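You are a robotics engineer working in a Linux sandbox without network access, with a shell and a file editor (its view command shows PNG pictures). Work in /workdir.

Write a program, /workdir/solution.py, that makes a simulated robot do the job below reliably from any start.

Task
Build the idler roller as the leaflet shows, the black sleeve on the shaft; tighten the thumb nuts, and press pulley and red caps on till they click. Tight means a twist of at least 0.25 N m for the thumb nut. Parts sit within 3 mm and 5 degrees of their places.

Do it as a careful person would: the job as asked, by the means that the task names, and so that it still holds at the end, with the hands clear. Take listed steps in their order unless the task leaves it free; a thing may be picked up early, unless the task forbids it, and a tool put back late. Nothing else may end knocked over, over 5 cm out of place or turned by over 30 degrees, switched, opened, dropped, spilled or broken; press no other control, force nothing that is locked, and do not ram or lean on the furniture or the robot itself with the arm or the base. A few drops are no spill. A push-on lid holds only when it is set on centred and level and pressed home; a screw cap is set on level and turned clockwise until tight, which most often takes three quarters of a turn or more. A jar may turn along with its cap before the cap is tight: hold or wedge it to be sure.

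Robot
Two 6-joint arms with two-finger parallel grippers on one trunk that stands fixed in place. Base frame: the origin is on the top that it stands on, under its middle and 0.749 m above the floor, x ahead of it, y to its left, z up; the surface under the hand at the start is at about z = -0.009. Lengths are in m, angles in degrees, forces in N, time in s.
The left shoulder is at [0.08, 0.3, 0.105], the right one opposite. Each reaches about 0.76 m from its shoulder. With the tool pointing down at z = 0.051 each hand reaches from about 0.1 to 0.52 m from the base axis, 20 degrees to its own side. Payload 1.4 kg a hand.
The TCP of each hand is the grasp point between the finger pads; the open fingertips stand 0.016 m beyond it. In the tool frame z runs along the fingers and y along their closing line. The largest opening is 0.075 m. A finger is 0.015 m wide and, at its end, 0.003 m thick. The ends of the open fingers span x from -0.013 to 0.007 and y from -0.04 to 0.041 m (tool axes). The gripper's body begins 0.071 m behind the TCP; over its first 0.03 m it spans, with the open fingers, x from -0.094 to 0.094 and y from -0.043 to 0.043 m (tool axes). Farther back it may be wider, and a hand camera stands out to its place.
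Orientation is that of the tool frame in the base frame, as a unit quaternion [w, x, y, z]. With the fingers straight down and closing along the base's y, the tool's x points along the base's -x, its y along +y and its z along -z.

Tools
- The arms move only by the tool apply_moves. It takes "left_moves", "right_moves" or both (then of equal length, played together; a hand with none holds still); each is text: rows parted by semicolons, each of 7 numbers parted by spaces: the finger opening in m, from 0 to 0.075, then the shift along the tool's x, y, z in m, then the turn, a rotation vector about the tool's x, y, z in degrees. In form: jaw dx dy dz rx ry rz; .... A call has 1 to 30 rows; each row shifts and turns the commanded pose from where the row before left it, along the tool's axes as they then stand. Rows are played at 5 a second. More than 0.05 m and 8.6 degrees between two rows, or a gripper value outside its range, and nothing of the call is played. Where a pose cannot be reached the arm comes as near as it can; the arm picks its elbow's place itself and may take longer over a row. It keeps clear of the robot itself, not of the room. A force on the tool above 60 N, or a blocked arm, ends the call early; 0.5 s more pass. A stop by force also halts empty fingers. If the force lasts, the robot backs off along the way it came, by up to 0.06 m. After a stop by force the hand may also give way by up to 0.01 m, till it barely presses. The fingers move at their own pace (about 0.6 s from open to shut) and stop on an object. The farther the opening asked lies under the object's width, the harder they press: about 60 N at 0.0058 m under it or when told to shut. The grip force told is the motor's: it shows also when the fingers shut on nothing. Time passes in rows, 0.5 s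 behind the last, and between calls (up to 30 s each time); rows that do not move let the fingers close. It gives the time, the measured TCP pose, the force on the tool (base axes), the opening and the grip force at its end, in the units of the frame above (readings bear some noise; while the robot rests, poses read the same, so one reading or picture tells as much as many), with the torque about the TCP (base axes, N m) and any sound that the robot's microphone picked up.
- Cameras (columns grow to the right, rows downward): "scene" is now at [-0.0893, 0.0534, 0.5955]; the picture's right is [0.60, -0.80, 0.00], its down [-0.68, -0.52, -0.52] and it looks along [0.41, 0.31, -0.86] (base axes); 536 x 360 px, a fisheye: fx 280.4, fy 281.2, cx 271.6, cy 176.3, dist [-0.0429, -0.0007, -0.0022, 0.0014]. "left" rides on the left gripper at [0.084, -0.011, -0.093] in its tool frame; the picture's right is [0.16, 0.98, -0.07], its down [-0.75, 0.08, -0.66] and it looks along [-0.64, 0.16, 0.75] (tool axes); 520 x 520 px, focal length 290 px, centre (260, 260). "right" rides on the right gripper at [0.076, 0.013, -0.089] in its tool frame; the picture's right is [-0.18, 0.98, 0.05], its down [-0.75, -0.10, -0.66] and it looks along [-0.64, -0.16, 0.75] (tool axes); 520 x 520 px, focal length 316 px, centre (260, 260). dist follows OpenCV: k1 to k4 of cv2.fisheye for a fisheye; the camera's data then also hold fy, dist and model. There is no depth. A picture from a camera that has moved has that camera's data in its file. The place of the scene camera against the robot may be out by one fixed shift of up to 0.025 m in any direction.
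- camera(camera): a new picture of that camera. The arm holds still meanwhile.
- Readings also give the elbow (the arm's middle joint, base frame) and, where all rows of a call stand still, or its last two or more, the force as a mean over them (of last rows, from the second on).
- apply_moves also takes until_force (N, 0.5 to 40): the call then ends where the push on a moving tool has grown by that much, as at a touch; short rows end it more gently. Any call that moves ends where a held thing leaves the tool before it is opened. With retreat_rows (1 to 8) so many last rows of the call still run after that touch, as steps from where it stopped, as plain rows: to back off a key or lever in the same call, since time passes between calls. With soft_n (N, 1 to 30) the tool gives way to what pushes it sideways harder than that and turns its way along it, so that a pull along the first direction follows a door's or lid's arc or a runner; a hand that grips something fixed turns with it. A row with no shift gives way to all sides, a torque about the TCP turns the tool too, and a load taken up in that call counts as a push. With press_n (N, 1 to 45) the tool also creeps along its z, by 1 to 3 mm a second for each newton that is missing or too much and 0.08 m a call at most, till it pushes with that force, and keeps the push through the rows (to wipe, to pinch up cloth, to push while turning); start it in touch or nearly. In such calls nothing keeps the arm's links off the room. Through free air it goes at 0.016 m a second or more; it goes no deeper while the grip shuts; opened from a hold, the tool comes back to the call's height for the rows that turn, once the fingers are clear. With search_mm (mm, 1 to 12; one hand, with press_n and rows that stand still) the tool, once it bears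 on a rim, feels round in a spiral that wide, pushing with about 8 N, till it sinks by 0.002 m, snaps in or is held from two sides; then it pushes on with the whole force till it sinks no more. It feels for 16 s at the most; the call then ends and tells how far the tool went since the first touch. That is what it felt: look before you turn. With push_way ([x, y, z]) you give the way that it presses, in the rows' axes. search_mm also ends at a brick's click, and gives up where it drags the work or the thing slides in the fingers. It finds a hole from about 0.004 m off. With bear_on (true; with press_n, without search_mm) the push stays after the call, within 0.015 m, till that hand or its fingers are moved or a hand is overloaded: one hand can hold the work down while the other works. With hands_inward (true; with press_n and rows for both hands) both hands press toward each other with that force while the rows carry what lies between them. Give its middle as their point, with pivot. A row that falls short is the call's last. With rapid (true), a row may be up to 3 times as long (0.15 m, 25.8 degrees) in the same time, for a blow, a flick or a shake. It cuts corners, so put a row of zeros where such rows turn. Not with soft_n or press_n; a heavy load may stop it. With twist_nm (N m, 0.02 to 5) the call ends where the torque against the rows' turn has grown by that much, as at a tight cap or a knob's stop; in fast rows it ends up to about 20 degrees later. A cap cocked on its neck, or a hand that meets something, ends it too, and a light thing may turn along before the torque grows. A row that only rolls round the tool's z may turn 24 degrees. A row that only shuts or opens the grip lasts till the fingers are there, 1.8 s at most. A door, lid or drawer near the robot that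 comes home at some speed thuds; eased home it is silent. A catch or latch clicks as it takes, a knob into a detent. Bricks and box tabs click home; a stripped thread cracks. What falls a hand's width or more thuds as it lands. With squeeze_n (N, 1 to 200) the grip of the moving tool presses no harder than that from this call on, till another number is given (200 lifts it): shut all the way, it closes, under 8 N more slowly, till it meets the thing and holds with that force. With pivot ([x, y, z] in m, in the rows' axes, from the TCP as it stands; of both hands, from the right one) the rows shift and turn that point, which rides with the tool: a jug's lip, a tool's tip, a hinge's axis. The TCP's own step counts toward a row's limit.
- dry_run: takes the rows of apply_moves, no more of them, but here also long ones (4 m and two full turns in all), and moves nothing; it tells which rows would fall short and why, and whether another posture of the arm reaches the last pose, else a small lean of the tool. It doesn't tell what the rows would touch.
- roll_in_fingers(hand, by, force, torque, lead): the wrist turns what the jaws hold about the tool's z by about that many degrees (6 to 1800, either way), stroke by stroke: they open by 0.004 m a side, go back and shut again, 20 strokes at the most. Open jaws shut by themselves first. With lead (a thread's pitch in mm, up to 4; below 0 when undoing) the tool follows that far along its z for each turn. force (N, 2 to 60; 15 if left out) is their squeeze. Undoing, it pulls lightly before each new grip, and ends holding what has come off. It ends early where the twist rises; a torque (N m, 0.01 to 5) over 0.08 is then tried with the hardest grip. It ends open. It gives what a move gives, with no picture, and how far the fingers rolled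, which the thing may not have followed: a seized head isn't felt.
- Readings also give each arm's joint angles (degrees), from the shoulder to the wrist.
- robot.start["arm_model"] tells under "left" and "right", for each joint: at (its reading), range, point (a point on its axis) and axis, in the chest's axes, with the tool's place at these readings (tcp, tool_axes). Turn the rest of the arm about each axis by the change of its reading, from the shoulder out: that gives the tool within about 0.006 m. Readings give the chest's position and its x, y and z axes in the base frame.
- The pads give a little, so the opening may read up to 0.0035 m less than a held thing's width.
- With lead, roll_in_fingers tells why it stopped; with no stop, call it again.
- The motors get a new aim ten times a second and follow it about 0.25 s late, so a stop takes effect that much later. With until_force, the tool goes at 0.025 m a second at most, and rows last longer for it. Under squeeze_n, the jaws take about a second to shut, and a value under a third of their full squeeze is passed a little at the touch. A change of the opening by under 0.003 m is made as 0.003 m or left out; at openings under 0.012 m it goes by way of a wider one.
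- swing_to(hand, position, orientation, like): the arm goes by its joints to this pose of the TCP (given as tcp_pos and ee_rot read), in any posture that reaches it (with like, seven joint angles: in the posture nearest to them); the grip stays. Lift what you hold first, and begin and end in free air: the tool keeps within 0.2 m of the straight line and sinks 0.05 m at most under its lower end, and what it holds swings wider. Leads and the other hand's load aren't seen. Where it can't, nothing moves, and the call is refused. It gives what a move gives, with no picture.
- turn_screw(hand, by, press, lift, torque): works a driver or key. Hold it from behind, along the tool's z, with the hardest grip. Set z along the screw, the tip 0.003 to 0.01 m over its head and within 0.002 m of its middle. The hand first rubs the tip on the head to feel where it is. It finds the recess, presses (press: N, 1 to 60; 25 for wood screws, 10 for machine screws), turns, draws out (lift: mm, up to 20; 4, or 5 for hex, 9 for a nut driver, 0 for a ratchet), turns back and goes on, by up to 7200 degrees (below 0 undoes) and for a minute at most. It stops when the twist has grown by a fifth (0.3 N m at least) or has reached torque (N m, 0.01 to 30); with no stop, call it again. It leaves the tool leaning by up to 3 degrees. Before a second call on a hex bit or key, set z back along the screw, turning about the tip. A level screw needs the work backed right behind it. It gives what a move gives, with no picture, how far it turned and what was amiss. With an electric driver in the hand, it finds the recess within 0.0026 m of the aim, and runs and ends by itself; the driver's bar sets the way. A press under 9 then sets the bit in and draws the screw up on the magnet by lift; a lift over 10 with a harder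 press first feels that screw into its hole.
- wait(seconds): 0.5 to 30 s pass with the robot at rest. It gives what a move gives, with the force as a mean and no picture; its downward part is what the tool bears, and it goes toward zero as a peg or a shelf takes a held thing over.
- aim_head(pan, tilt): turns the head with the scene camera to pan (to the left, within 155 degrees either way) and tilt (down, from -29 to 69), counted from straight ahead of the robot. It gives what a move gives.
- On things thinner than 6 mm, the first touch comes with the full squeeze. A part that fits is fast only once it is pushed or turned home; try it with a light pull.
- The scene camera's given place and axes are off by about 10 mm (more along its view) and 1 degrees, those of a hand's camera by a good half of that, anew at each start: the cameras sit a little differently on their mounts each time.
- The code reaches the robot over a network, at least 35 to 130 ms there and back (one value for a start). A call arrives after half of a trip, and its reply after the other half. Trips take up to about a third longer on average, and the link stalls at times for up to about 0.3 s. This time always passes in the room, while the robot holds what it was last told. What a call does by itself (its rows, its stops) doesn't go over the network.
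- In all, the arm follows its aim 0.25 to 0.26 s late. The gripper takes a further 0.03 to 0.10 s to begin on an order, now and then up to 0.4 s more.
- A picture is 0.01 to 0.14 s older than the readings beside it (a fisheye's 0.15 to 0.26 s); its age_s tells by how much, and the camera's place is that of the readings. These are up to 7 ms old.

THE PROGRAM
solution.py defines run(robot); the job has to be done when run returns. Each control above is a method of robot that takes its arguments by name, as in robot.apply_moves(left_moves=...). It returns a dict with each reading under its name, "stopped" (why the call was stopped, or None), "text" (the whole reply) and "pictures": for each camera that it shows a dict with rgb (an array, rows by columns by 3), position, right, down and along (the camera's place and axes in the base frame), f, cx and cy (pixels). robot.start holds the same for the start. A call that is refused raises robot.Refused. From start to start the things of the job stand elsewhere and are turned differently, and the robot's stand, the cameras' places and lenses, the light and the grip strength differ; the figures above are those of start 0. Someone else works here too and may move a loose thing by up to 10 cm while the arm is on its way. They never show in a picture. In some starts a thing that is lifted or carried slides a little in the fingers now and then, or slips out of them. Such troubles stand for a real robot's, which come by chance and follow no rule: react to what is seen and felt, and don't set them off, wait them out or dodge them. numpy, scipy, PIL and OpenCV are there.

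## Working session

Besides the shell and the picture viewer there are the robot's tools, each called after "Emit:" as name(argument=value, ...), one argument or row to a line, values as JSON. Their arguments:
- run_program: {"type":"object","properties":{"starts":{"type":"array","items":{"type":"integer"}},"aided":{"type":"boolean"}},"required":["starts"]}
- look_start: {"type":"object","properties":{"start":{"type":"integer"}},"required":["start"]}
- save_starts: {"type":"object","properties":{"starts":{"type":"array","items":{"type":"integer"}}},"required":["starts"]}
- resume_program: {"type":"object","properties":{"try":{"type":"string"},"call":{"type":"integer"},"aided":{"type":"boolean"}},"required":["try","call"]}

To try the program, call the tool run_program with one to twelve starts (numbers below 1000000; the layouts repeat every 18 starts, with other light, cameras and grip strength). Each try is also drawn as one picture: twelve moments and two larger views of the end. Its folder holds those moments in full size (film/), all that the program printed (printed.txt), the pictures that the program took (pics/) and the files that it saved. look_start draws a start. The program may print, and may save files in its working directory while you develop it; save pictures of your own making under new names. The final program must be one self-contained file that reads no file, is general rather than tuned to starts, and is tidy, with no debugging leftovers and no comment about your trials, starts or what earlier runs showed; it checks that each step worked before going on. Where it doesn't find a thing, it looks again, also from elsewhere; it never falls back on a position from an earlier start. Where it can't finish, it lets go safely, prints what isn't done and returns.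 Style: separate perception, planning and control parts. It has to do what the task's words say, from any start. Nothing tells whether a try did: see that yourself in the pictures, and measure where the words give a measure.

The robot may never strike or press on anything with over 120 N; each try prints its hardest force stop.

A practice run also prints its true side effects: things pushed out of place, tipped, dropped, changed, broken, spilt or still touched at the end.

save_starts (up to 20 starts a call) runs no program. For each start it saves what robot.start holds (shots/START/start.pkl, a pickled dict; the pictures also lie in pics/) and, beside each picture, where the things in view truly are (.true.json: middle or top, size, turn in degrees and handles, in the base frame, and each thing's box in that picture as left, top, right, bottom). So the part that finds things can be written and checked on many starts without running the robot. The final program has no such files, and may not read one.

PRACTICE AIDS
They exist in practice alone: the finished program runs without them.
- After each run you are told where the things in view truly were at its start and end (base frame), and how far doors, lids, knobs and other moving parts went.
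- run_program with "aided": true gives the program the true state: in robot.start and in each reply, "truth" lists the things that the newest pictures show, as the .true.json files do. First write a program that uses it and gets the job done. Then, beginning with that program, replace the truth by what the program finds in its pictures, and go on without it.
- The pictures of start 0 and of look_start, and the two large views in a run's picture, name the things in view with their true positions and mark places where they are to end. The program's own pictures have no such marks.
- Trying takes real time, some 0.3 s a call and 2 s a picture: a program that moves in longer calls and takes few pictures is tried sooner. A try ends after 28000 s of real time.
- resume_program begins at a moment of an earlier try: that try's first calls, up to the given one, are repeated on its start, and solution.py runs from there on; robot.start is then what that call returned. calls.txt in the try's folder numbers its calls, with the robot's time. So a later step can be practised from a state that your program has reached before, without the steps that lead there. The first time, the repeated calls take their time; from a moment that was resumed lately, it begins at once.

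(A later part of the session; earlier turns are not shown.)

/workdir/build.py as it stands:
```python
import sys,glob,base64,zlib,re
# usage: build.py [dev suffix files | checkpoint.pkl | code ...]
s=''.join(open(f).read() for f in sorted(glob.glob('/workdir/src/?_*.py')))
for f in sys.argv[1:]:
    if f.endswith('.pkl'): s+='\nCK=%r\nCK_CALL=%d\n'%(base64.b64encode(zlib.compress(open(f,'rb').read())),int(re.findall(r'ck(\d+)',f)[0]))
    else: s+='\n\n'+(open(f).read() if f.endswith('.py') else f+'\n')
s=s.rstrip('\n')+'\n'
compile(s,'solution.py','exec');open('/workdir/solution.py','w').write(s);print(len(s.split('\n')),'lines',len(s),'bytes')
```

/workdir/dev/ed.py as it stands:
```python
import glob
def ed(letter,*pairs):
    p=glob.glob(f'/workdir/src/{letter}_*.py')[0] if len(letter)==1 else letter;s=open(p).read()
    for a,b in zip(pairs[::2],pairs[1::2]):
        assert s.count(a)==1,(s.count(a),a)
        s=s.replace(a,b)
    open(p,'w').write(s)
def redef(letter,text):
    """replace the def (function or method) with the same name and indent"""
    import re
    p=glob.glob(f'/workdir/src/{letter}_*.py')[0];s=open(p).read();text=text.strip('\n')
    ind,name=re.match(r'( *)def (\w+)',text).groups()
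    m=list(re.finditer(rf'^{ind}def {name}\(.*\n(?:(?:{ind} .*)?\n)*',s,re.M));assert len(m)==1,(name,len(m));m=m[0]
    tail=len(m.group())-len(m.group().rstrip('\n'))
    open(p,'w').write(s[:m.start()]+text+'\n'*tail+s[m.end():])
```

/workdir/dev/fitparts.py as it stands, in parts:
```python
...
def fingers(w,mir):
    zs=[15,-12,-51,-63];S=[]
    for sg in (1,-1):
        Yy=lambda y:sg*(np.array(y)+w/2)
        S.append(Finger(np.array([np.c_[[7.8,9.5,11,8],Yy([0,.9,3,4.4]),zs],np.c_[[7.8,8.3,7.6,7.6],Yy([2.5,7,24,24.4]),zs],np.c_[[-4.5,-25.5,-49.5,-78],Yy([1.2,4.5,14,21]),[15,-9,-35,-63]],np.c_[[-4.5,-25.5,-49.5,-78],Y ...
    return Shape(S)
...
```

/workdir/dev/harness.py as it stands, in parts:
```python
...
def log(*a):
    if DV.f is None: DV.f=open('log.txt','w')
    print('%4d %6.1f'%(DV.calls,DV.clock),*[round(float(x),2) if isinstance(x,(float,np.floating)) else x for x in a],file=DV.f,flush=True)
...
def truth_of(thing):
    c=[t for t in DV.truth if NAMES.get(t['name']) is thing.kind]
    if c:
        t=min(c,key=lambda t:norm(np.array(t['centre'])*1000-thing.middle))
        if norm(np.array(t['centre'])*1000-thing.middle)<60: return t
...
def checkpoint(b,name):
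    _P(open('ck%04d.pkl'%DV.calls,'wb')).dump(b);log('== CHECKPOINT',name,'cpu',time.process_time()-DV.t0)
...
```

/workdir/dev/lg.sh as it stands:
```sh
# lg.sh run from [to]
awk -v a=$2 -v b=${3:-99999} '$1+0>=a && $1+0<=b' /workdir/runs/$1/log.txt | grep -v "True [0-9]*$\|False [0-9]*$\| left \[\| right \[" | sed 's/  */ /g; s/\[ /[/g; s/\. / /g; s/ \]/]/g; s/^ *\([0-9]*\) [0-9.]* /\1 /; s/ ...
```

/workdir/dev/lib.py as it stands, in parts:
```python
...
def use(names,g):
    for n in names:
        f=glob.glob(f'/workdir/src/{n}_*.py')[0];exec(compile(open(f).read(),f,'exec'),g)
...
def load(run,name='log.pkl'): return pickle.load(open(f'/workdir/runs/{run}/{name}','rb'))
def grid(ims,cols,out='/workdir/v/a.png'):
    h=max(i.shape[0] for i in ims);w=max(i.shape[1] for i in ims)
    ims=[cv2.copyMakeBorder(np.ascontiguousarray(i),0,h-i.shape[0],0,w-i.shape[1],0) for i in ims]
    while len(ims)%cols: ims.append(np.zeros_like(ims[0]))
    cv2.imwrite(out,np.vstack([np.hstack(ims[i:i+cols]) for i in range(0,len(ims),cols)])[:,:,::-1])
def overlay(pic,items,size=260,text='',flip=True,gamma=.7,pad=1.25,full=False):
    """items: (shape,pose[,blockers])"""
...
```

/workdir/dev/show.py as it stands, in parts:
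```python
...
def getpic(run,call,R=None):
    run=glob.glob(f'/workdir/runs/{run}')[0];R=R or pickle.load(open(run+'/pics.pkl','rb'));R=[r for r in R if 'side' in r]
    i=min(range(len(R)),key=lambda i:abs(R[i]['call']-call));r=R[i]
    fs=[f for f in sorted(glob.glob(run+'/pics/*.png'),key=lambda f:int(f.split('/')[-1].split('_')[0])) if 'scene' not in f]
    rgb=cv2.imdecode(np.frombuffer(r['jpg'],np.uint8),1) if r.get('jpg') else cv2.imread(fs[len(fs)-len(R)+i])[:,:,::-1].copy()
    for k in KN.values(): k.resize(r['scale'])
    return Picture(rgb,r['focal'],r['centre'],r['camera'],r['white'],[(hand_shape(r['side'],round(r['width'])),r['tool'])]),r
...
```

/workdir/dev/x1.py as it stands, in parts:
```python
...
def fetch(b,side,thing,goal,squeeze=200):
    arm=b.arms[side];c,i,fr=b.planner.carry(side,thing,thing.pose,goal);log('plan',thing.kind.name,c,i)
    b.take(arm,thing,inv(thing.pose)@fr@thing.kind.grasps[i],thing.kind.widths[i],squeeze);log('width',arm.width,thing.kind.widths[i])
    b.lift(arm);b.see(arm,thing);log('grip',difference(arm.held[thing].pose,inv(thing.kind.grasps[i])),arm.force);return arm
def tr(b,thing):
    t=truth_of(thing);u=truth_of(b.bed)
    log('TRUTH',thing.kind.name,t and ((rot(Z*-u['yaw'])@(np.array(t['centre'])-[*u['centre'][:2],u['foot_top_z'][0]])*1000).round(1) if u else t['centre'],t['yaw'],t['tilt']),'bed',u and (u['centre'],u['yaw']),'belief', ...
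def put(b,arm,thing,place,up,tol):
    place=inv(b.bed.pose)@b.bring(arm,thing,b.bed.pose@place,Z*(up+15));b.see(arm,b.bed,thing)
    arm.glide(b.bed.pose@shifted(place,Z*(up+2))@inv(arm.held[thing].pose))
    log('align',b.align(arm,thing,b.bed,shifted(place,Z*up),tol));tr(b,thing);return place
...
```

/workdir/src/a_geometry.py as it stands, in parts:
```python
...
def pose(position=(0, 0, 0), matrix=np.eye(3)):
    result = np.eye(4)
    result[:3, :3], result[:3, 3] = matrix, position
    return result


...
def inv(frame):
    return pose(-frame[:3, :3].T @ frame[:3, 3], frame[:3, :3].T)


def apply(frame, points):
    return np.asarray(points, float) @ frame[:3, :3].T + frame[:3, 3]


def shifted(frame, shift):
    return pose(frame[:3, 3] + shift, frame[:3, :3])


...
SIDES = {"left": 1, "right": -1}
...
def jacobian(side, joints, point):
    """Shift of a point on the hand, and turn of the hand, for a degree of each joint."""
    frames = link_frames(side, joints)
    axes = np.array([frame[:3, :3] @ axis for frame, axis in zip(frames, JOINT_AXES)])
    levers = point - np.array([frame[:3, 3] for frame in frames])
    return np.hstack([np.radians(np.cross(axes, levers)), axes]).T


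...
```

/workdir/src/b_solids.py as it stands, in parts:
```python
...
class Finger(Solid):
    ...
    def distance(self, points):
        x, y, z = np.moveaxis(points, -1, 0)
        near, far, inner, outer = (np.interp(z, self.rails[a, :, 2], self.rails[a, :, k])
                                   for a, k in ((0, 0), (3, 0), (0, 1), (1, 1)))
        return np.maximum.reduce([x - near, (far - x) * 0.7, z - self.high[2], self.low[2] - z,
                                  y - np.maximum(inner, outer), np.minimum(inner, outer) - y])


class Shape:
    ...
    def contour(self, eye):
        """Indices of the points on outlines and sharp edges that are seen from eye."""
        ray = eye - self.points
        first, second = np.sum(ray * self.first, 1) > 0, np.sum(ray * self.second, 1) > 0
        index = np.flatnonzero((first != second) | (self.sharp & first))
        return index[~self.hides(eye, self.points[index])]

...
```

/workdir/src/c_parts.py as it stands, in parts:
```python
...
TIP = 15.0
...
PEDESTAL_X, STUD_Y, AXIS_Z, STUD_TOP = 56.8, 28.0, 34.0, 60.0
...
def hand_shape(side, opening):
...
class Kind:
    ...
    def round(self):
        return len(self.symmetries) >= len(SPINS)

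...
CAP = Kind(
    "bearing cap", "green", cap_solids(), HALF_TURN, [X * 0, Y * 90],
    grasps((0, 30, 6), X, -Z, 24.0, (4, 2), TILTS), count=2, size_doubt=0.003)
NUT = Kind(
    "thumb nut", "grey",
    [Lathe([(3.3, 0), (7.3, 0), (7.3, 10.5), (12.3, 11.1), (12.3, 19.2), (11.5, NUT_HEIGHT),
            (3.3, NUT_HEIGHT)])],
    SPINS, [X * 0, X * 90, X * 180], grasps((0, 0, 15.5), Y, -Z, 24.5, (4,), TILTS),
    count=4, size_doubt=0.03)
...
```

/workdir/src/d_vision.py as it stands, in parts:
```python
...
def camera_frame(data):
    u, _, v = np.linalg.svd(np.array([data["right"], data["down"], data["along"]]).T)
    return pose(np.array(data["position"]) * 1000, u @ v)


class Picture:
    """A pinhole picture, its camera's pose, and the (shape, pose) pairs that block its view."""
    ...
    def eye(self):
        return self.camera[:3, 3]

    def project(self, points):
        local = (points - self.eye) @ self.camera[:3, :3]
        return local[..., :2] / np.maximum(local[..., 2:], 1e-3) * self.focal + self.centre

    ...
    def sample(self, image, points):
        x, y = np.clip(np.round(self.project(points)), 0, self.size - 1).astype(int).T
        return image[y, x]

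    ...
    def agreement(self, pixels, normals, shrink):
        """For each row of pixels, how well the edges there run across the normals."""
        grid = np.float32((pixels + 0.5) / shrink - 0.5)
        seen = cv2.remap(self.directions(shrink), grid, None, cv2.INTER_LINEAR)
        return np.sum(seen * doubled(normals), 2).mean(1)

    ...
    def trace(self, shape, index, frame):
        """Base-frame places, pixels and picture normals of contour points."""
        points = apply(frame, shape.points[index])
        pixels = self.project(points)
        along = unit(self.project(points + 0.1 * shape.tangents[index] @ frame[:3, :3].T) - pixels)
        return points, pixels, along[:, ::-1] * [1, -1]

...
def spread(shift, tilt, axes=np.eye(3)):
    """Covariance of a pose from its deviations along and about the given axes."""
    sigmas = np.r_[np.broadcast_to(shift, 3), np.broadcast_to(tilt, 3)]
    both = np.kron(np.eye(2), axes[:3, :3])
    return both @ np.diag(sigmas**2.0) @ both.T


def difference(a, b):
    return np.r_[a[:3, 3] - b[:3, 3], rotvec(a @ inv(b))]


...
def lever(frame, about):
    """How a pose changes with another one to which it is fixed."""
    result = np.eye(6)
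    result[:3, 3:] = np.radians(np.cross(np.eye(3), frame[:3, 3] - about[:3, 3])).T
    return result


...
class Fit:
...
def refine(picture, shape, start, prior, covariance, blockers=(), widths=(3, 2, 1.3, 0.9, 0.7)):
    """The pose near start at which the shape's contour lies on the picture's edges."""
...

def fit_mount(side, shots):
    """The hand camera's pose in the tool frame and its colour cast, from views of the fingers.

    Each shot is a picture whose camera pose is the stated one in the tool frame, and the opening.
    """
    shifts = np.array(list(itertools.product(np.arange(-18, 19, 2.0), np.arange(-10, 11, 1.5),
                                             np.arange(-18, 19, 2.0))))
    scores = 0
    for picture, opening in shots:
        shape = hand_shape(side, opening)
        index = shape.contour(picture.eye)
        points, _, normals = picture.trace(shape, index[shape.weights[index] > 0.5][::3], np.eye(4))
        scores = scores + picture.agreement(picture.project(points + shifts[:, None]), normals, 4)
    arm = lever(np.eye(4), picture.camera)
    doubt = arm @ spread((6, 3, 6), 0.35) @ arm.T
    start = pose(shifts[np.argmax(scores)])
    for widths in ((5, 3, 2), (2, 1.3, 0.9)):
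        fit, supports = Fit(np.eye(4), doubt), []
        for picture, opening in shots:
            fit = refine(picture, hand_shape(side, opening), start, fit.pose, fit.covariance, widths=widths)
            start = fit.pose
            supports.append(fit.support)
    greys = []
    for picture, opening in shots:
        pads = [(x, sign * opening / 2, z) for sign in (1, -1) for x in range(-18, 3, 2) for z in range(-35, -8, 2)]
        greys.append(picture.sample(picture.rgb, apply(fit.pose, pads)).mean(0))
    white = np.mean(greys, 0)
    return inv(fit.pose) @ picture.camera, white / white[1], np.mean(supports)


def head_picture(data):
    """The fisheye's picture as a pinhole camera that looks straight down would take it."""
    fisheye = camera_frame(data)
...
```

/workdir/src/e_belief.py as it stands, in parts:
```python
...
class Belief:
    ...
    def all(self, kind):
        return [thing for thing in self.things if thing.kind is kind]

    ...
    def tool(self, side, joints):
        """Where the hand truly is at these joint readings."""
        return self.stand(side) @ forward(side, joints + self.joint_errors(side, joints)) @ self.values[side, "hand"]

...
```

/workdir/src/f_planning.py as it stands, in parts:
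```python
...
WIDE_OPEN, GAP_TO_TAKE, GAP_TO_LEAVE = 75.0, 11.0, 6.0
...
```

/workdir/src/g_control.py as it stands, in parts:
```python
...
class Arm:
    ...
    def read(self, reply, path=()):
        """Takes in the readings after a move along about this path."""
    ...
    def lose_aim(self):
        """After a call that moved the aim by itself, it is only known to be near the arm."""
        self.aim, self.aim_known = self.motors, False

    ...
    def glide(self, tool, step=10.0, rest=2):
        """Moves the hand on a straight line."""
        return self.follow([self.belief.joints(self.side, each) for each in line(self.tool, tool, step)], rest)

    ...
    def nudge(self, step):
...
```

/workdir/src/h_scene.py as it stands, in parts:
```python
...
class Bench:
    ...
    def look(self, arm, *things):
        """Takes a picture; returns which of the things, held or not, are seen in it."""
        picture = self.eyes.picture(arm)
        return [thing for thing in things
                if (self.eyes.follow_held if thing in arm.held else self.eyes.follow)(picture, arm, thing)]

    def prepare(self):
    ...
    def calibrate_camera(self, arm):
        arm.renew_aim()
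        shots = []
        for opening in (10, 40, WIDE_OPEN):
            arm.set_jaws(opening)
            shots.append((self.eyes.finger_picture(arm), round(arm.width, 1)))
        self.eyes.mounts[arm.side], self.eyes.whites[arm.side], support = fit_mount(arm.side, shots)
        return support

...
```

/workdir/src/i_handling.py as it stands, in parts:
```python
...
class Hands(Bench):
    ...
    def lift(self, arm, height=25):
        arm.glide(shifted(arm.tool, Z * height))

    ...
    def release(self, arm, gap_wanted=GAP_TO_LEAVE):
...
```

```bash
cd /workdir; sh dev/lg.sh 011_start8 52 | sed -n '/scale/,$p'; python dev/show.py 011_start13 5 310 63 65:sh:2 67:sh:2 011_start8 60:sh:2 64:sh:2 70:sh:2 73:sh:2 76:sh:2 96:sh:2 99
```

```text
55 scale 97.74 table -4.03
55 [(array([338.59, -275.4 , -4.05]), np.float64(71.87000706491608), (np.float64(255.3134869618201), np.float64(265.92683793811955))), (array([329.3 , 390.32, -4.03]), np.float64(2.9999999999999876), (np.float64(253.67854296296412), np.float64(234.41749002830966)))]
55 == CHECKPOINT prepared cpu 10.04
55 plan shell 1.92 9
57 shell s0.80 v1.00 [-0.5 0.2 -0.4 -0 0.4 0.2] m0
59 shell s0.84 v1.00 [-0.1 0.1 0.1 0.1 0.4 0.1] m1
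59 settle True 0 [-0.1 1.4 -1.5 0 -0 -0.2]
61 shell s0.82 v1.00 [0.4 0.7 0.1 0.2 0.1 0.2] m3
64 settle True 3 [-1.3 -0 -0.3 0.6 0.1 -0.1]
65 width 29.1 29.72
67 shell s0.81 v0.71 [0.1 -0 -0.1 -0.4 0.9 0] m0
67 shell s0.80 v0.71 [0.1 0 -0.1 -0.4 0.9 0] m0
67 grip [-0.71 -0 -0.29 0.35 0.91 0.01] [0 -1.1 -2.7]
69 bed s0.76 v0.76 [0.9 1.2 0 0.1 0.1 0] m1
69 shell s0.80 v0.71 [-0 -0 -0 -0.2 -0.1 0] m0
69 shell s0.81 v0.72 [-0 -0.1 -0 -0.3 -0.1 0] m0
71 bed s0.77 v0.72 [-1 -0.1 -0.2 0.1 0.1 0] m5
71 shell s0.79 v0.69 [-0.1 -0 0 -0.1 -0.1 -0.1] m0
71 shell s0.79 v0.69 [-0.3 -0 0.2 -0.1 -0.1 -0.1] m0
71 align True
71 TRUTH shell (array([55., -2., 41.]), 90.0, 1) bed ([0.3, 0.084, 0.025], -90.0) belief [55.45 -0.87 38.97]
73 bed s0.78 v0.67 [-0.2 -0.1 -0.1 0 0.1 -0.1] m1
73 shell s0.76 v0.26 [-0.1 -0 0.1 0 0 0] m0
73 shell s0.54 v0.33 [1.9 -0 0.3 0.5 13.1 0.3] m3
73 TRUTH shell (array([55., -1., 27.]), 91.0, 1) bed ([0.3, 0.084, 0.025], -90.0) belief [55.25 0.12 25.51]
76 bed s0.77 v0.81 [-0.1 -0.2 -0.6 -0.1 0.1 0] m3
76 shell s0.79 v0.50 [0.2 0.1 -0.1 -0.1 -0.3 -0.5] m0
76 TRUTH shell (array([55., -0., 27.]), 90.0, 0) bed ([0.3, 0.084, 0.025], -90.0) belief [55.14 0.39 25.42]
76 [-0.39 0.34 -0.55 0.4 -0.09 -0.24]
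76 plan shell 2.43 9
78 shell s0.81 v1.00 [-0.3 -0.2 -0.2 0 0.7 0.1] m1
80 shell s0.81 v1.00 [-0.1 0.3 -0.2 -0.1 0.4 0] m1
80 settle True 0 [-1.5 -1 -0.9 0 -0 -0.1]
82 shell s0.80 v1.00 [0.1 0.2 0.2 -0 0.3 0] m1
87 settle True 5 [-0.9 0 0.4 0.3 0.4 -0.3]
88 width 29.1 29.7
90 shell s0.81 v0.71 [-0.6 -0 -0.1 -0.5 1.1 0.1] m1
90 shell s0.81 v0.71 [-0.6 -0 -0 -0.5 1.2 0.1] m0
90 grip [-0.45 0.01 0.55 0.41 1.1 -0.1] [-1.5 0.6 -3.2]
92 bed s0.75 v0.51 [-0.6 0.3 0.7 0.3 -0 0] m7
92 shell s0.79 v0.71 [-0.2 -0.1 0.1 0.1 0.2 -0.1] m0
92 shell s0.79 v0.71 [-0.4 -0.1 0.3 0.1 0.4 -0.2] m0
94 bed s0.77 v0.48 [0.4 0 0.6 0.1 -0 0.2] m6
94 shell s0.76 v0.70 [-0.2 -0 0.1 -0.1 -0.1 -0.1] m0
94 shell s0.77 v0.69 [-0.5 -0.1 0.5 -0.2 -0.1 -0.1] m0
94 align True
94 TRUTH shell (array([-55., -2., 40.]), 90.0, 1) bed ([0.3, 0.084, 0.025], -90.0) belief [-55.58 -1.08 38.04]
96 bed s0.76 v0.49 [-0.4 0.2 -0.2 0.2 0 0.1] m2
96 shell s0.76 v0.26 [-0 0 0 0.1 -0 0.1] m0
96 shell s0.56 v0.41 [-0.2 0 2.1 0.7 13.6 0.7] m4
96 TRUTH shell (array([-55., -1., 27.]), 90.0, 1) bed ([0.3, 0.084, 0.025], -90.0) belief [-55.37 0.28 25.15]
99 bed s0.77 v0.55 [0.4 -0.5 0.2 0.1 -0.1 0.1] m3
99 shell s0.80 v0.52 [0.2 -0.1 -0.1 -0.4 -0.7 -0.3] m0
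99 TRUTH shell (array([-55., 0., 27.]), 90.0, 0) bed ([0.3, 0.084, 0.025], -90.0) belief [-55.27 0.61 24.99]
99 [0.21 0.5 -1.01 0.81 -0.33 -0.34]
99 == CHECKPOINT shells cpu 12.47
99 scale 97.36 table -3.89
99 END cpu 12.47
```

View /workdir/v/a.png

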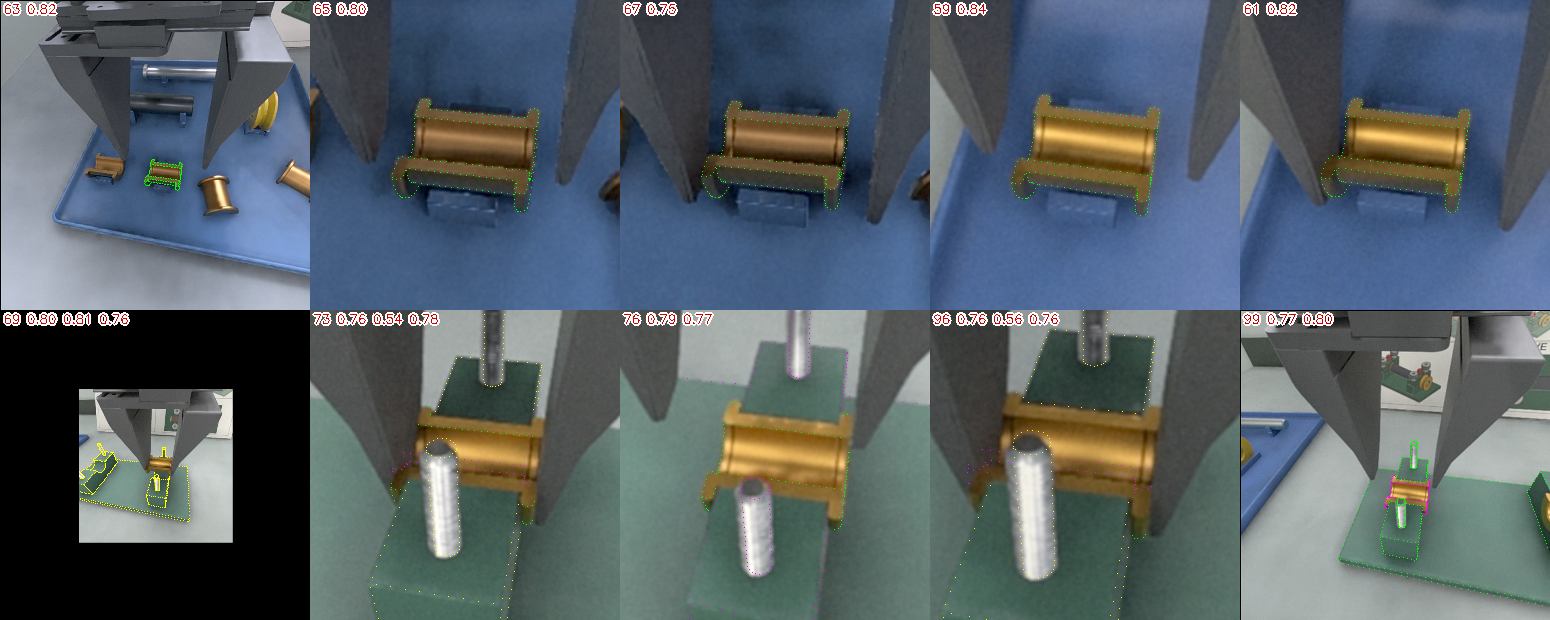

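```bash
cd /workdir; grep -h "mount\| left \[" runs/01[01]_start13/log.txt runs/011_start8/log.txt; cat > /tmp/a.py <<'E'
__name__='x';exec(open('/workdir/dev/show.py').read())
ims=[]
for run,c in (('011_start13',67),('011_start13',44),('011_start8',61)):
    P,r=getpic(run,c);b=P.blockers;P.blockers=[];ims.append(overlay(P,b,520,full=True));print(r['width'],apply(r['tool'],[[7,20,TIP],[-5,20,TIP],[7,-20,TIP]])[:,2]-r['table'],r['tool'][:3,2])
grid(ims,3)
E
python /tmp/a.py; ls runs/011_start13/film
```

```text
   7    6.0 mount left 0.48 [ 84.54 -20.83 -90.69] [0.93 1.   1.07]
  15   14.7 mount right 0.59 [ 73.82   8.91 -88.99] [0.96 1.   1.02]
  53   88.3 left [-0.19  0.18 -0.2   0.72 -0.63 -3.58] [-0.95  2.24  0.35  0.27 -0.84 -0.  ] [ 1.04 -2.04 -1.27  0.24  0.17  0.22]
   7    5.9 mount left 0.48 [ 84.56 -20.83 -90.68] [0.93 1.   1.07]
  15   14.7 mount right 0.59 [ 73.7    8.87 -89.04] [0.96 1.   1.02]
  61  104.8 left [-0.36  0.3   0.19  0.37 -0.69 -3.28] [-0.6   2.85  2.61  0.28 -0.89 -0.  ] [ 1.19 -2.39 -1.34  0.19  0.11  0.28]
  72  117.1 left [-0.36  0.26  0.26  0.33 -0.65 -3.29] [-0.58  2.81  2.73  0.27 -0.87 -0.  ] [ 1.28 -2.38 -1.47  0.2   0.1   0.27]
   7    6.5 mount left 0.68 [ 69.22 -15.58 -90.37] [0.97 1.   0.97]
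  15   16.1 mount right 0.65 [ 88.62  15.93 -91.68] [0.96 1.   1.14]
  55   94.9 left [-1.45  1.31 -0.32 -2.68  0.55  1.61] [ 1.55  3.43  0.22  0.26 -1.28 -0.01] [-1.26  0.    0.39  0.11 -0.33 -0.06]
  99  154.6 left [-1.81  1.06  0.14 -3.06  0.64  1.99] [ 1.67  3.91  0.51  0.25 -1.3  -0.01] [-1.75  0.23  0.62  0.18 -0.25 -0.1 ]
40.0 [13.21 12.33 13.37] [-0.07  0.01 -1.  ]
75.0 [108.09 108.04 107.98] [-0. -0. -1.]
41.0 [6.93 6.16 7.14] [-0.06 -0.01 -1.  ]
00_0s.png
01_11s.png
02_19s.png
03_28s.png
04_40s.png
05_51s.png
06_57s.png
07_70s.png
08_85s.png
09_96s.png
10_111s.png
11_117s.png
```

View /workdir/v/a.png

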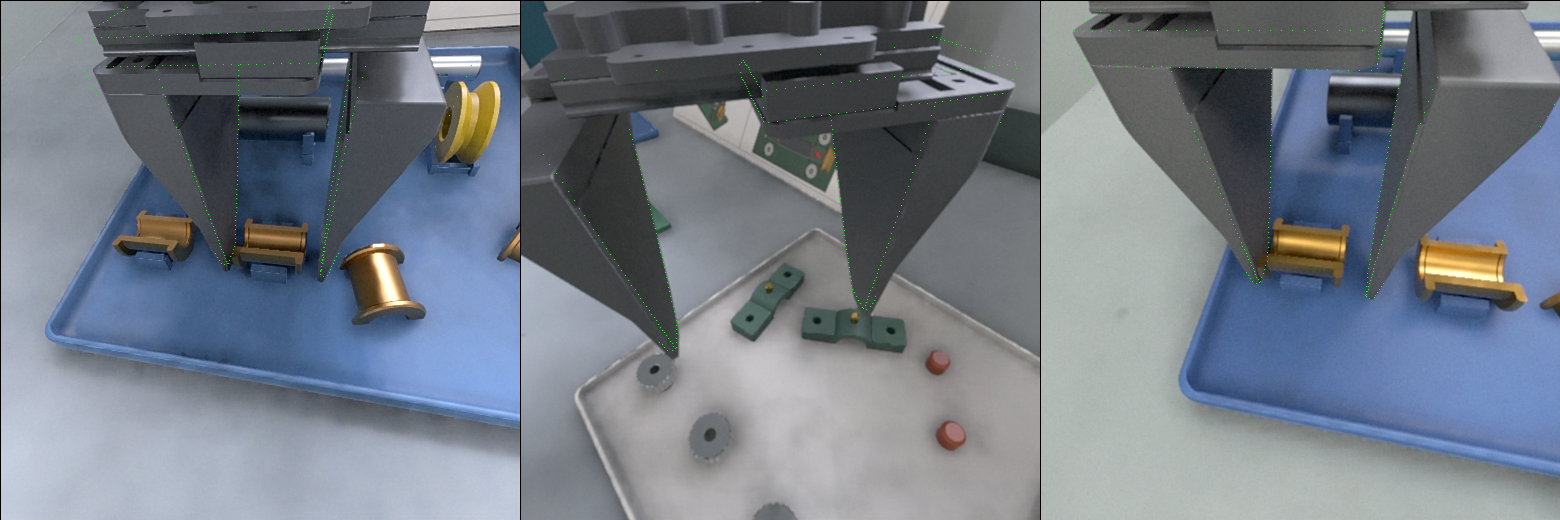

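View /workdir/runs/011_start13/film.png

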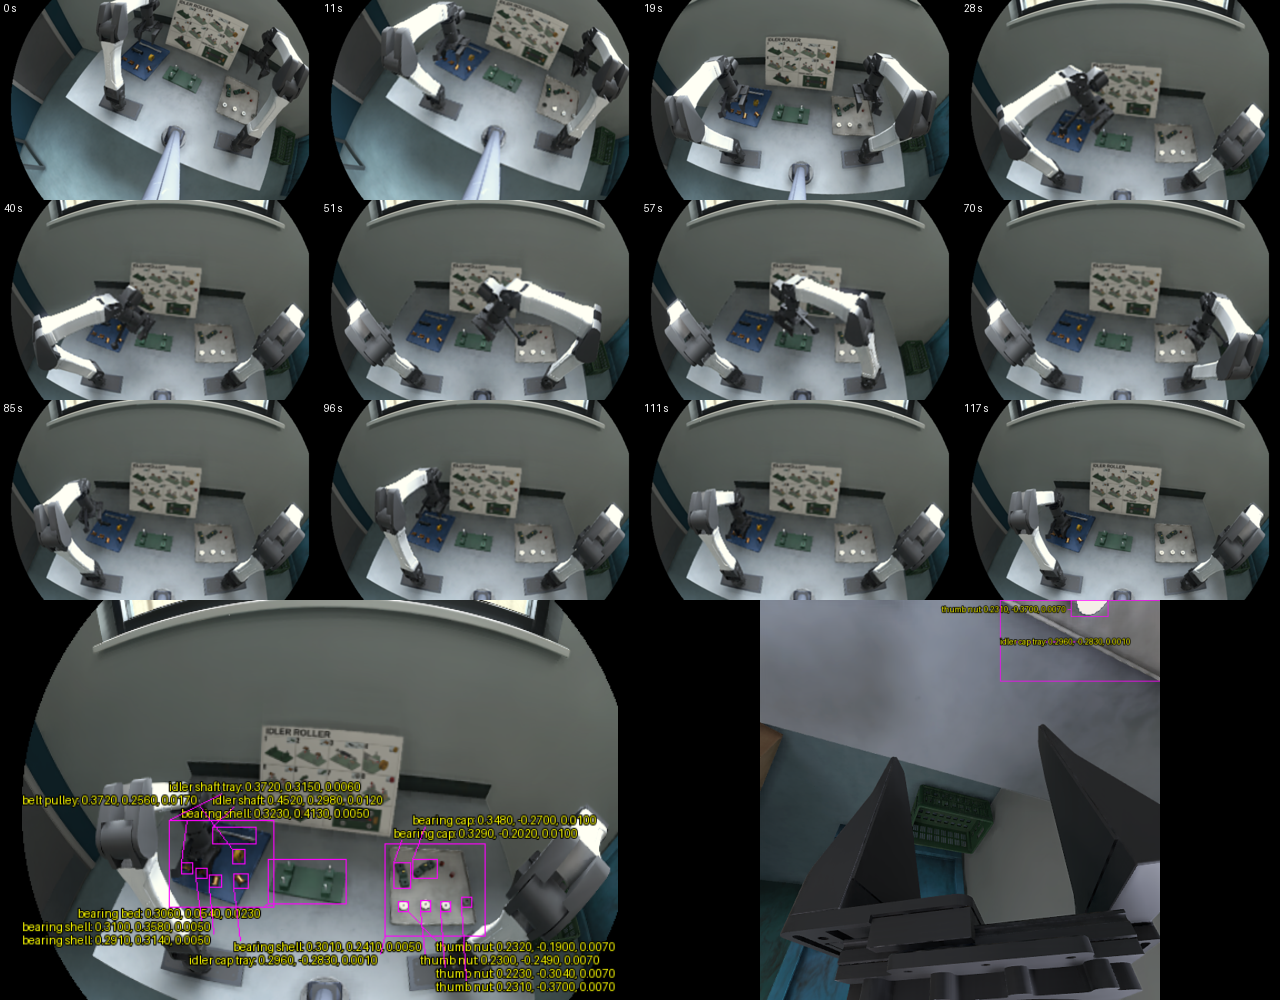

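```bash
cd /workdir; cat > /tmp/a.py <<'E'
exec(open('/workdir/dev/lib.py').read());use('abcd',globals())
import json
def mount0(r,side):
    return inv(pose(np.array(r[side+'_tcp_pos'])*1000,Rotation.from_quat(np.roll(r[side+'_ee_rot'],-1)).as_matrix()))@camera_frame(r['pictures'][side])
ims=[]
for st in (13,8):
  r=pickle.load(open(f'shots/{st}/start.pkl','rb'))
  for side in SIDES:
    M=mount0(r,side);d=r['pictures'][side];fs=sorted(glob.glob(f'runs/011_start{st}/pics/*{side}.png'))[1:4]
    shots=[(Picture(cv2.imread(f)[:,:,::-1].copy(),d['f'],(d['cx'],d['cy']),M),o) for f,o in zip(fs,(10,40,75))]
    shifts = np.array(list(itertools.product(np.arange(-24, 25, 1.5), np.arange(-12, 13, 1.5), np.arange(-24, 25, 1.5))));scores=0
    for picture, opening in shots:
        shape = hand_shape(side, opening);index = shape.contour(picture.eye)
        points, _, normals = picture.trace(shape, index[shape.weights[index] > 0.3][::3], np.eye(4))
        scores = scores + picture.agreement(picture.project(points + shifts[:, None]), normals, 4)/3
    o=np.argsort(-scores)[:6];print(st,side,M[:3,3],[(shifts[i].tolist(),round(float(scores[i]),2)) for i in o])
    m,w,s=fit_mount(side,shots);print('   ',difference(M@inv(m),np.eye(4)),s)
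    if st==13: ims+=[overlay(p,[(hand_shape(side,op),pose(shifts[o[0]]))],520,full=True) for p,op in shots]
grid(ims,3)
E
python /tmp/a.py; grep -n "prior\|sig" dev/fitfing4.py | head
```

```text
13 left [ 81.96 -17.75 -88.99] [([-6.0, 3.0, 4.5], 0.44), ([-7.5, 4.5, 10.5], 0.43), ([-4.5, 3.0, 4.5], 0.43), ([-6.0, 3.0, 10.5], 0.43), ([-9.0, 4.5, 12.0], 0.42), ([-4.5, 3.0, 9.0], 0.42)]
    [-2.3   2.42  1.7  -0.53  0.15  0.67] 0.4533261560547848
13 right [ 82.9   11.87 -89.66] [([10.5, 3.0, 4.5], 0.48), ([10.5, 1.5, 4.5], 0.48), ([9.0, 1.5, 4.5], 0.47), ([9.0, 1.5, 6.0], 0.46), ([10.5, 3.0, -1.5], 0.46), ([12.0, 3.0, -1.5], 0.46)]
    [10.05  2.48 -0.14 -0.06  0.42  0.31] 0.5975570757373937
8 left [ 80.54 -15.29 -93.6 ] [([10.5, 0.0, -1.5], 0.52), ([12.0, 0.0, -3.0], 0.51), ([10.5, 0.0, -3.0], 0.49), ([9.0, 0.0, -1.5], 0.49), ([12.0, 0.0, -1.5], 0.48), ([10.5, 1.5, -1.5], 0.46)]
    [11.97  0.01 -2.8   0.24  0.33 -0.29] 0.6721161864928108
8 right [ 83.3   13.38 -91.26] [([-6.0, -3.0, 6.0], 0.51), ([-4.5, -3.0, 6.0], 0.5), ([-3.0, -3.0, 4.5], 0.49), ([-4.5, -3.0, 4.5], 0.49), ([-6.0, -4.5, 6.0], 0.48), ([-7.5, -3.0, 6.0], 0.48)]
    [-4.28 -2.78  1.13 -0.01  0.5   0.34] 0.6466713493343939
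```

View /workdir/v/a.png

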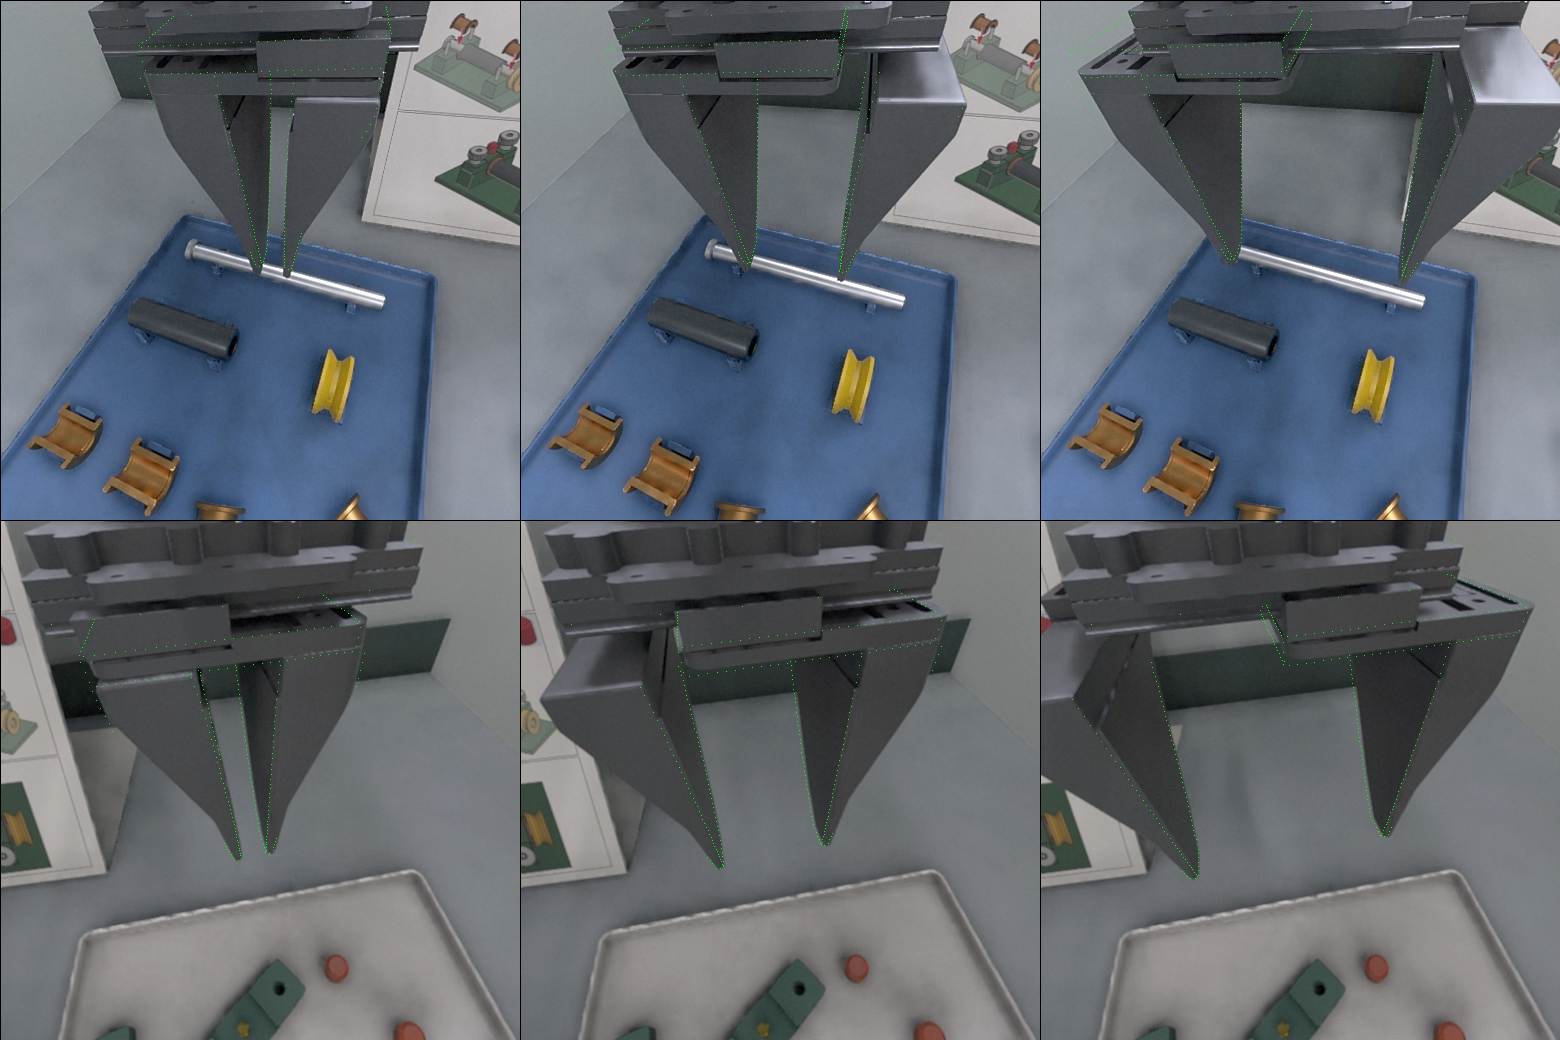

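```bash
cd /workdir; python - <<'E'
exec(open('/workdir/dev/ed.py').read())
ed('b',"""        near, far, inner, outer = (np.interp(z, self.rails[a, :, 2], self.rails[a, :, k])
                                   for a, k in ((0, 0), (3, 0), (0, 1), (1, 1)))
        return np.maximum.reduce([x - near, (far - x) * 0.7, z - self.high[2], self.low[2] - z,
                                  y - np.maximum(inner, outer), np.minimum(inner, outer) - y])
""","""        corners = [[np.interp(z, rail[:, 2], rail[:, k]) for k in (0, 1)] for rail in self.rails]
        way = np.sign(self.rails[1, 0, 1] - self.rails[0, 0, 1])
        sides = [way * ((x - ax) * (by - ay) - (y - ay) * (bx - ax)) / np.hypot(bx - ax, by - ay)
                 for (ax, ay), (bx, by) in zip(corners, corners[1:] + corners[:1])]
        return np.maximum.reduce([*sides, z - self.high[2], self.low[2] - z])
""")
redef('d','''
def fit_mount(side, shots):
    """The hand camera's pose in the tool frame, its colour cast and the fit's support, from views of the fingers.

    Each shot is a picture whose camera pose is the stated one in the tool frame, and the opening.
    """
    stated = shots[0][0].camera
    doubt = lever(np.eye(4), stated) @ spread((6, 3, 6), 0.4) @ lever(np.eye(4), stated).T

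    def fitted(start, widths):
        fit, supports = Fit(np.eye(4), doubt), []
        for picture, opening in shots:
            fit = refine(picture, hand_shape(side, opening), start, fit.pose, fit.covariance, widths=widths)
            start = fit.pose
            supports.append(fit.support)
        return np.mean(supports), fit.pose

    shifts = np.mgrid[-21:22:1.5, -21:22:1.5, -12:13:1.5].reshape(3, 29, -1)[[1, 2, 0]].transpose(1, 2, 0)
    scores = 0
    for picture, opening in shots:
        shape = hand_shape(side, opening)
        index = shape.contour(picture.eye)
        points, _, normals = picture.trace(shape, index[shape.weights[index] > 0.5][::4], np.eye(4))
        scores = scores + np.array([picture.agreement(picture.project(points + level[:, None]), normals, 4)
                                    for level in shifts])
    starts = [pose(shifts[level, scores[level].argmax()]) for level in np.argsort(-scores.max(1))[:7]]
    _, best = max((fitted(start, (3, 1.5, 1)) for start in starts), key=lambda each: each[0])
    support, hand = fitted(best, (1.5, 0.9))
    white = np.mean([picture.sample(picture.rgb, apply(hand, list(itertools.product(
        range(-18, 3, 2), (opening / 2 + 1, -opening / 2 - 1), range(-35, -12, 2))))) for picture, opening in shots], (0, 1))
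    return inv(hand) @ stated, np.float32(white / white[1]), support
''')
ed('h',"for opening in (10, 40, WIDE_OPEN):","for opening in (WIDE_OPEN, 15, 45):")
E
cat > /tmp/a.py <<'E'
exec(open('/workdir/dev/lib.py').read());use('abcd',globals())
def mount0(r,side):
    return inv(pose(np.array(r[side+'_tcp_pos'])*1000,Rotation.from_quat(np.roll(r[side+'_ee_rot'],-1)).as_matrix()))@camera_frame(r['pictures'][side])
ims=[]
for st in (13,8):
  r=pickle.load(open(f'shots/{st}/start.pkl','rb'))
  for side in SIDES:
    M=mount0(r,side);d=r['pictures'][side];fs=sorted(glob.glob(f'runs/011_start{st}/pics/*{side}.png'))[1:4]
    shots=[(Picture(cv2.imread(f)[:,:,::-1].copy(),d['f'],(d['cx'],d['cy']),M),o) for f,o in zip(fs,(10,40,75))][::-1]
    for S in (shots,shots[:1],shots[2:]):
        t=time.time();m,w,s=fit_mount(side,S);print(st,side,difference(M@inv(m),np.eye(4)),round(s,2),w,round(time.time()-t,1))
        if S is shots: ims+=[overlay(p,[(hand_shape(side,op),M@inv(m))],520,full=True)[:390] for p,op in shots[1:2]]
for st in range(0,18,2):
  r=pickle.load(open(f'shots/{st}/start.pkl','rb'))
  for side in SIDES:
    M=mount0(r,side);d=r['pictures'][side];P=Picture(d['rgb'],d['f'],(d['cx'],d['cy']),M);m,w,s=fit_mount(side,[(P,75)]);print(st,side,difference(M@inv(m),np.eye(4)),round(s,2))
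    if s<.56: ims.append(overlay(P,[(hand_shape(side,75),M@inv(m))],520,str(st),full=True)[:390])
grid(ims[:9],3)
E
python /tmp/a.py
```

```text
13 left [-5.32  3.8   9.62 -0.8   0.18  0.21] 0.71 [0.93 1.   1.07] 0.4
13 left [-5.2   3.85  9.5  -0.72  0.13  0.36] 0.73 [0.92 1.   1.07] 0.1
13 left [-6.58  3.97 11.07 -0.83  0.58 -0.12] 0.75 [0.95 1.   1.08] 0.1
13 right [10.84  2.3   3.63 -0.29  0.71  0.08] 0.67 [0.96 1.   1.02] 0.4
13 right [10.97  2.13  3.54 -0.36  0.63 -0.09] 0.68 [0.98 1.   1.02] 0.1
13 right [ 5.58  1.63 12.51 -0.08  0.96  0.32] 0.73 [0.95 1.   1.03] 0.1
8 left [11.74  0.1  -2.62  0.41  0.69 -0.22] 0.71 [0.97 1.   0.97] 0.4
8 left [11.93  0.29 -2.69  0.45  0.68  0.02] 0.73 [0.97 1.   0.97] 0.1
8 left [ 6.52  1.22  6.25  0.11  1.07 -0.77] 0.77 [0.97 1.   0.97] 0.1
8 right [-4.69 -3.02  5.06  0.07  0.2   0.46] 0.72 [0.97 1.   1.14] 0.4
8 right [-4.61 -2.93  4.94  0.06  0.13  0.48] 0.7 [0.97 1.   1.15] 0.1
8 right [-5.34 -3.19  5.7   0.07  0.6   0.56] 0.78 [0.97 1.   1.14] 0.1
0 left [-7.64  0.75  4.09  0.28  0.38 -0.32] 0.72
0 right [ 6.8  -1.95 -0.82 -0.2   0.51  0.02] 0.74
2 left [-2.16  1.57 -1.29 -0.1   0.42  0.24] 0.67
2 right [ 0.42 -6.11 -7.9  -0.33  0.33  0.08] 0.71
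4 left [-1.84  3.12 -1.34  0.04  0.    0.27] 0.7
4 right [-7.38 -2.6   0.12 -0.36  0.31 -0.38] 0.69
6 left [ 0.    1.01 -1.76  0.04 -0.14  0.24] 0.73
6 right [-3.23 -0.78 -4.98  0.23  0.82  0.07] 0.6
8 left [11.97  0.29 -2.73  0.45  0.66  0.04] 0.71
8 right [-4.61 -2.96  4.94  0.04  0.12  0.42] 0.69
10 left [-3.54  2.72  1.57  0.14  0.63  0.27] 0.79
10 right [ 5.36 -0.95 -2.39 -0.3   0.31  0.07] 0.78
12 left [ 2.03 -0.05 13.6  -0.09  0.26 -0.41] 0.8
12 right [ 0.42 -0.39  4.03 -0.17  0.46  0.69] 0.75
14 left [-1.85 -3.19 -3.13 -0.07  0.73 -0.62] 0.82
14 right [ 4.89  1.78 -3.59  0.04  0.07 -0.46] 0.82
16 left [ 0.05 -4.03 -0.16  0.16 -0.03  0.34] 0.79
16 right [ 4.34 -4.84 -2.7  -0.37  0.72  0.46] 0.69
```

View /workdir/v/a.png

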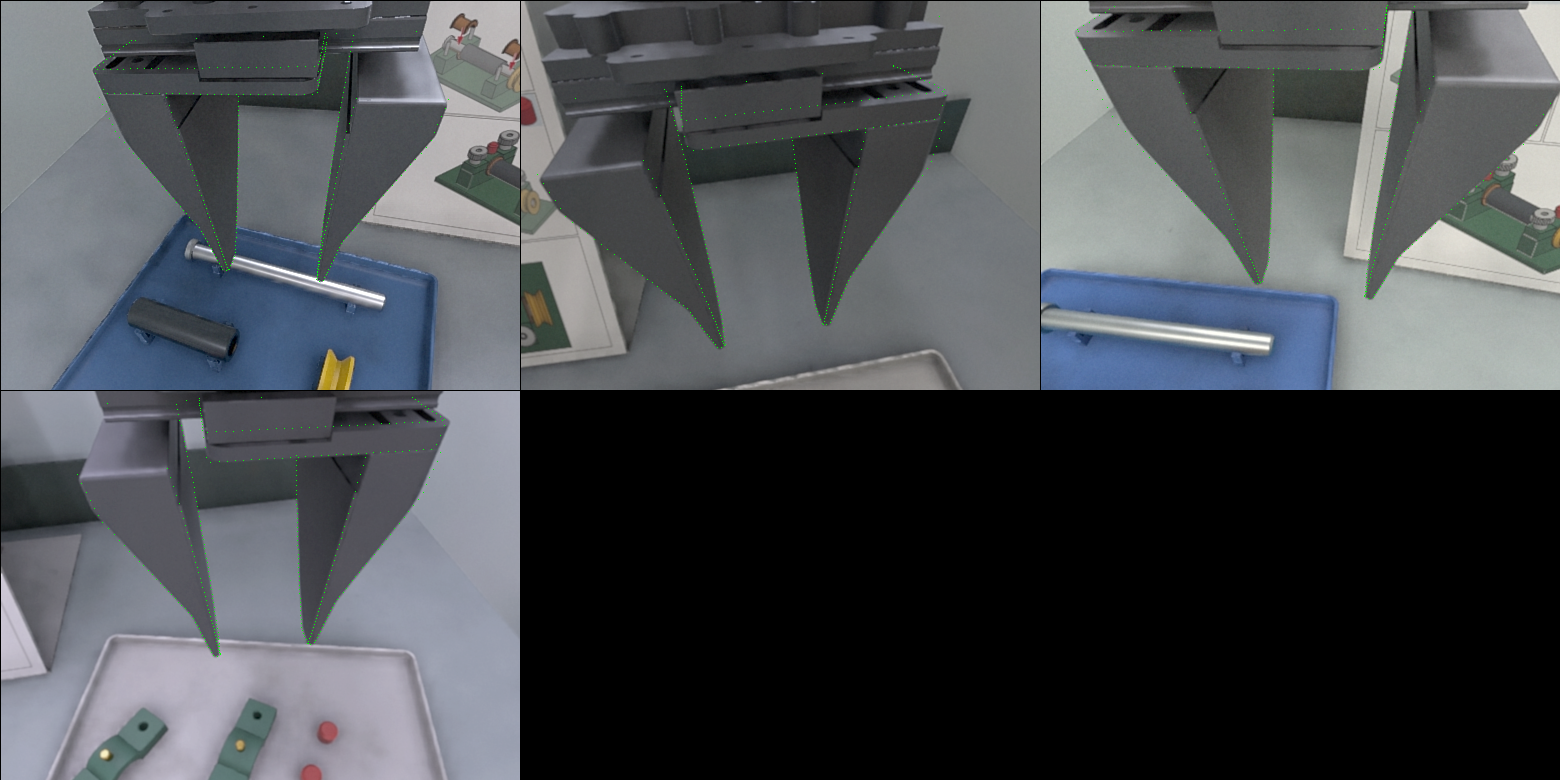

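```bash
cd /workdir; sed -i 's/grasps((0, 30, 6), X/grasps((0, -30, 6), X/' src/c_parts.py; sed '/^def main/,$d' dev/x1.py > dev/x0.py; cat >> dev/x0.py <<'E'
TOP=Hands
def dip(arm,mm):
    J=jacobian(arm.side,arm.joints,arm.tool[:3,3]);arm.nudge(np.eye(6)[1]*-mm/J[2,1])
def rel(b,arm,thing,place): log('   rel',difference(inv(b.bed.pose)@arm.tool@arm.held[thing].pose,place).round(1),'F',arm.force,arm.moment,'w',arm.width,'trail',(arm.aim-arm.motors).round(1))
E
cat > dev/x2.py <<'E'
def main(b):
    b.prepare();checkpoint(b,'prepared');s=b.belief.scale
    cap=thing=b.belief.all(CAP)[0];place=pose(np.array([PEDESTAL_X,0,AXIS_Z])*s)
    arm=fetch(b,'right',thing,b.bed.pose@place)
    place=put(b,arm,thing,place,28,(.5,.5,1.5,2,2,.8));checkpoint(b,'cap aligned')
    for i in range(3):
        dip(arm,3);b.look(arm,b.bed,thing);rel(b,arm,thing,place);tr(b,thing)
    arm.glide(b.bed.pose@shifted(place,Z*-.5)@inv(arm.held[thing].pose),4);b.look(arm,b.bed,thing);tr(b,thing);rel(b,arm,thing,place)
    b.release(arm);b.lift(arm,35);b.look(arm,b.bed,thing);tr(b,thing);thing.built=True;checkpoint(b,'cap on')
    thing=b.belief.all(NUT)[0];place=pose(np.array([PEDESTAL_X,-STUD_Y,STUD_TOP])*s)
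    arm=fetch(b,'right',thing,b.bed.pose@place)
    place=put(b,arm,thing,place,2.5,(.6,.6,1.5,2,2,30));checkpoint(b,'nut aligned')
    for i in range(4):
        dip(arm,2);b.look(arm,b.bed,thing);rel(b,arm,thing,place);tr(b,thing)
    checkpoint(b,'nut down')
    for i in range(3):
        arm.read(b.robot.roll_in_fingers(hand='right',by=360,lead=1.0,torque=.3));arm.lose_aim();b.look(arm,b.bed,thing);rel(b,arm,thing,place);tr(b,thing);log(truth_of(thing))
E
python build.py dev/harness.py dev/x0.py dev/x2.py
```

```text
1899 lines 92947 bytes
```

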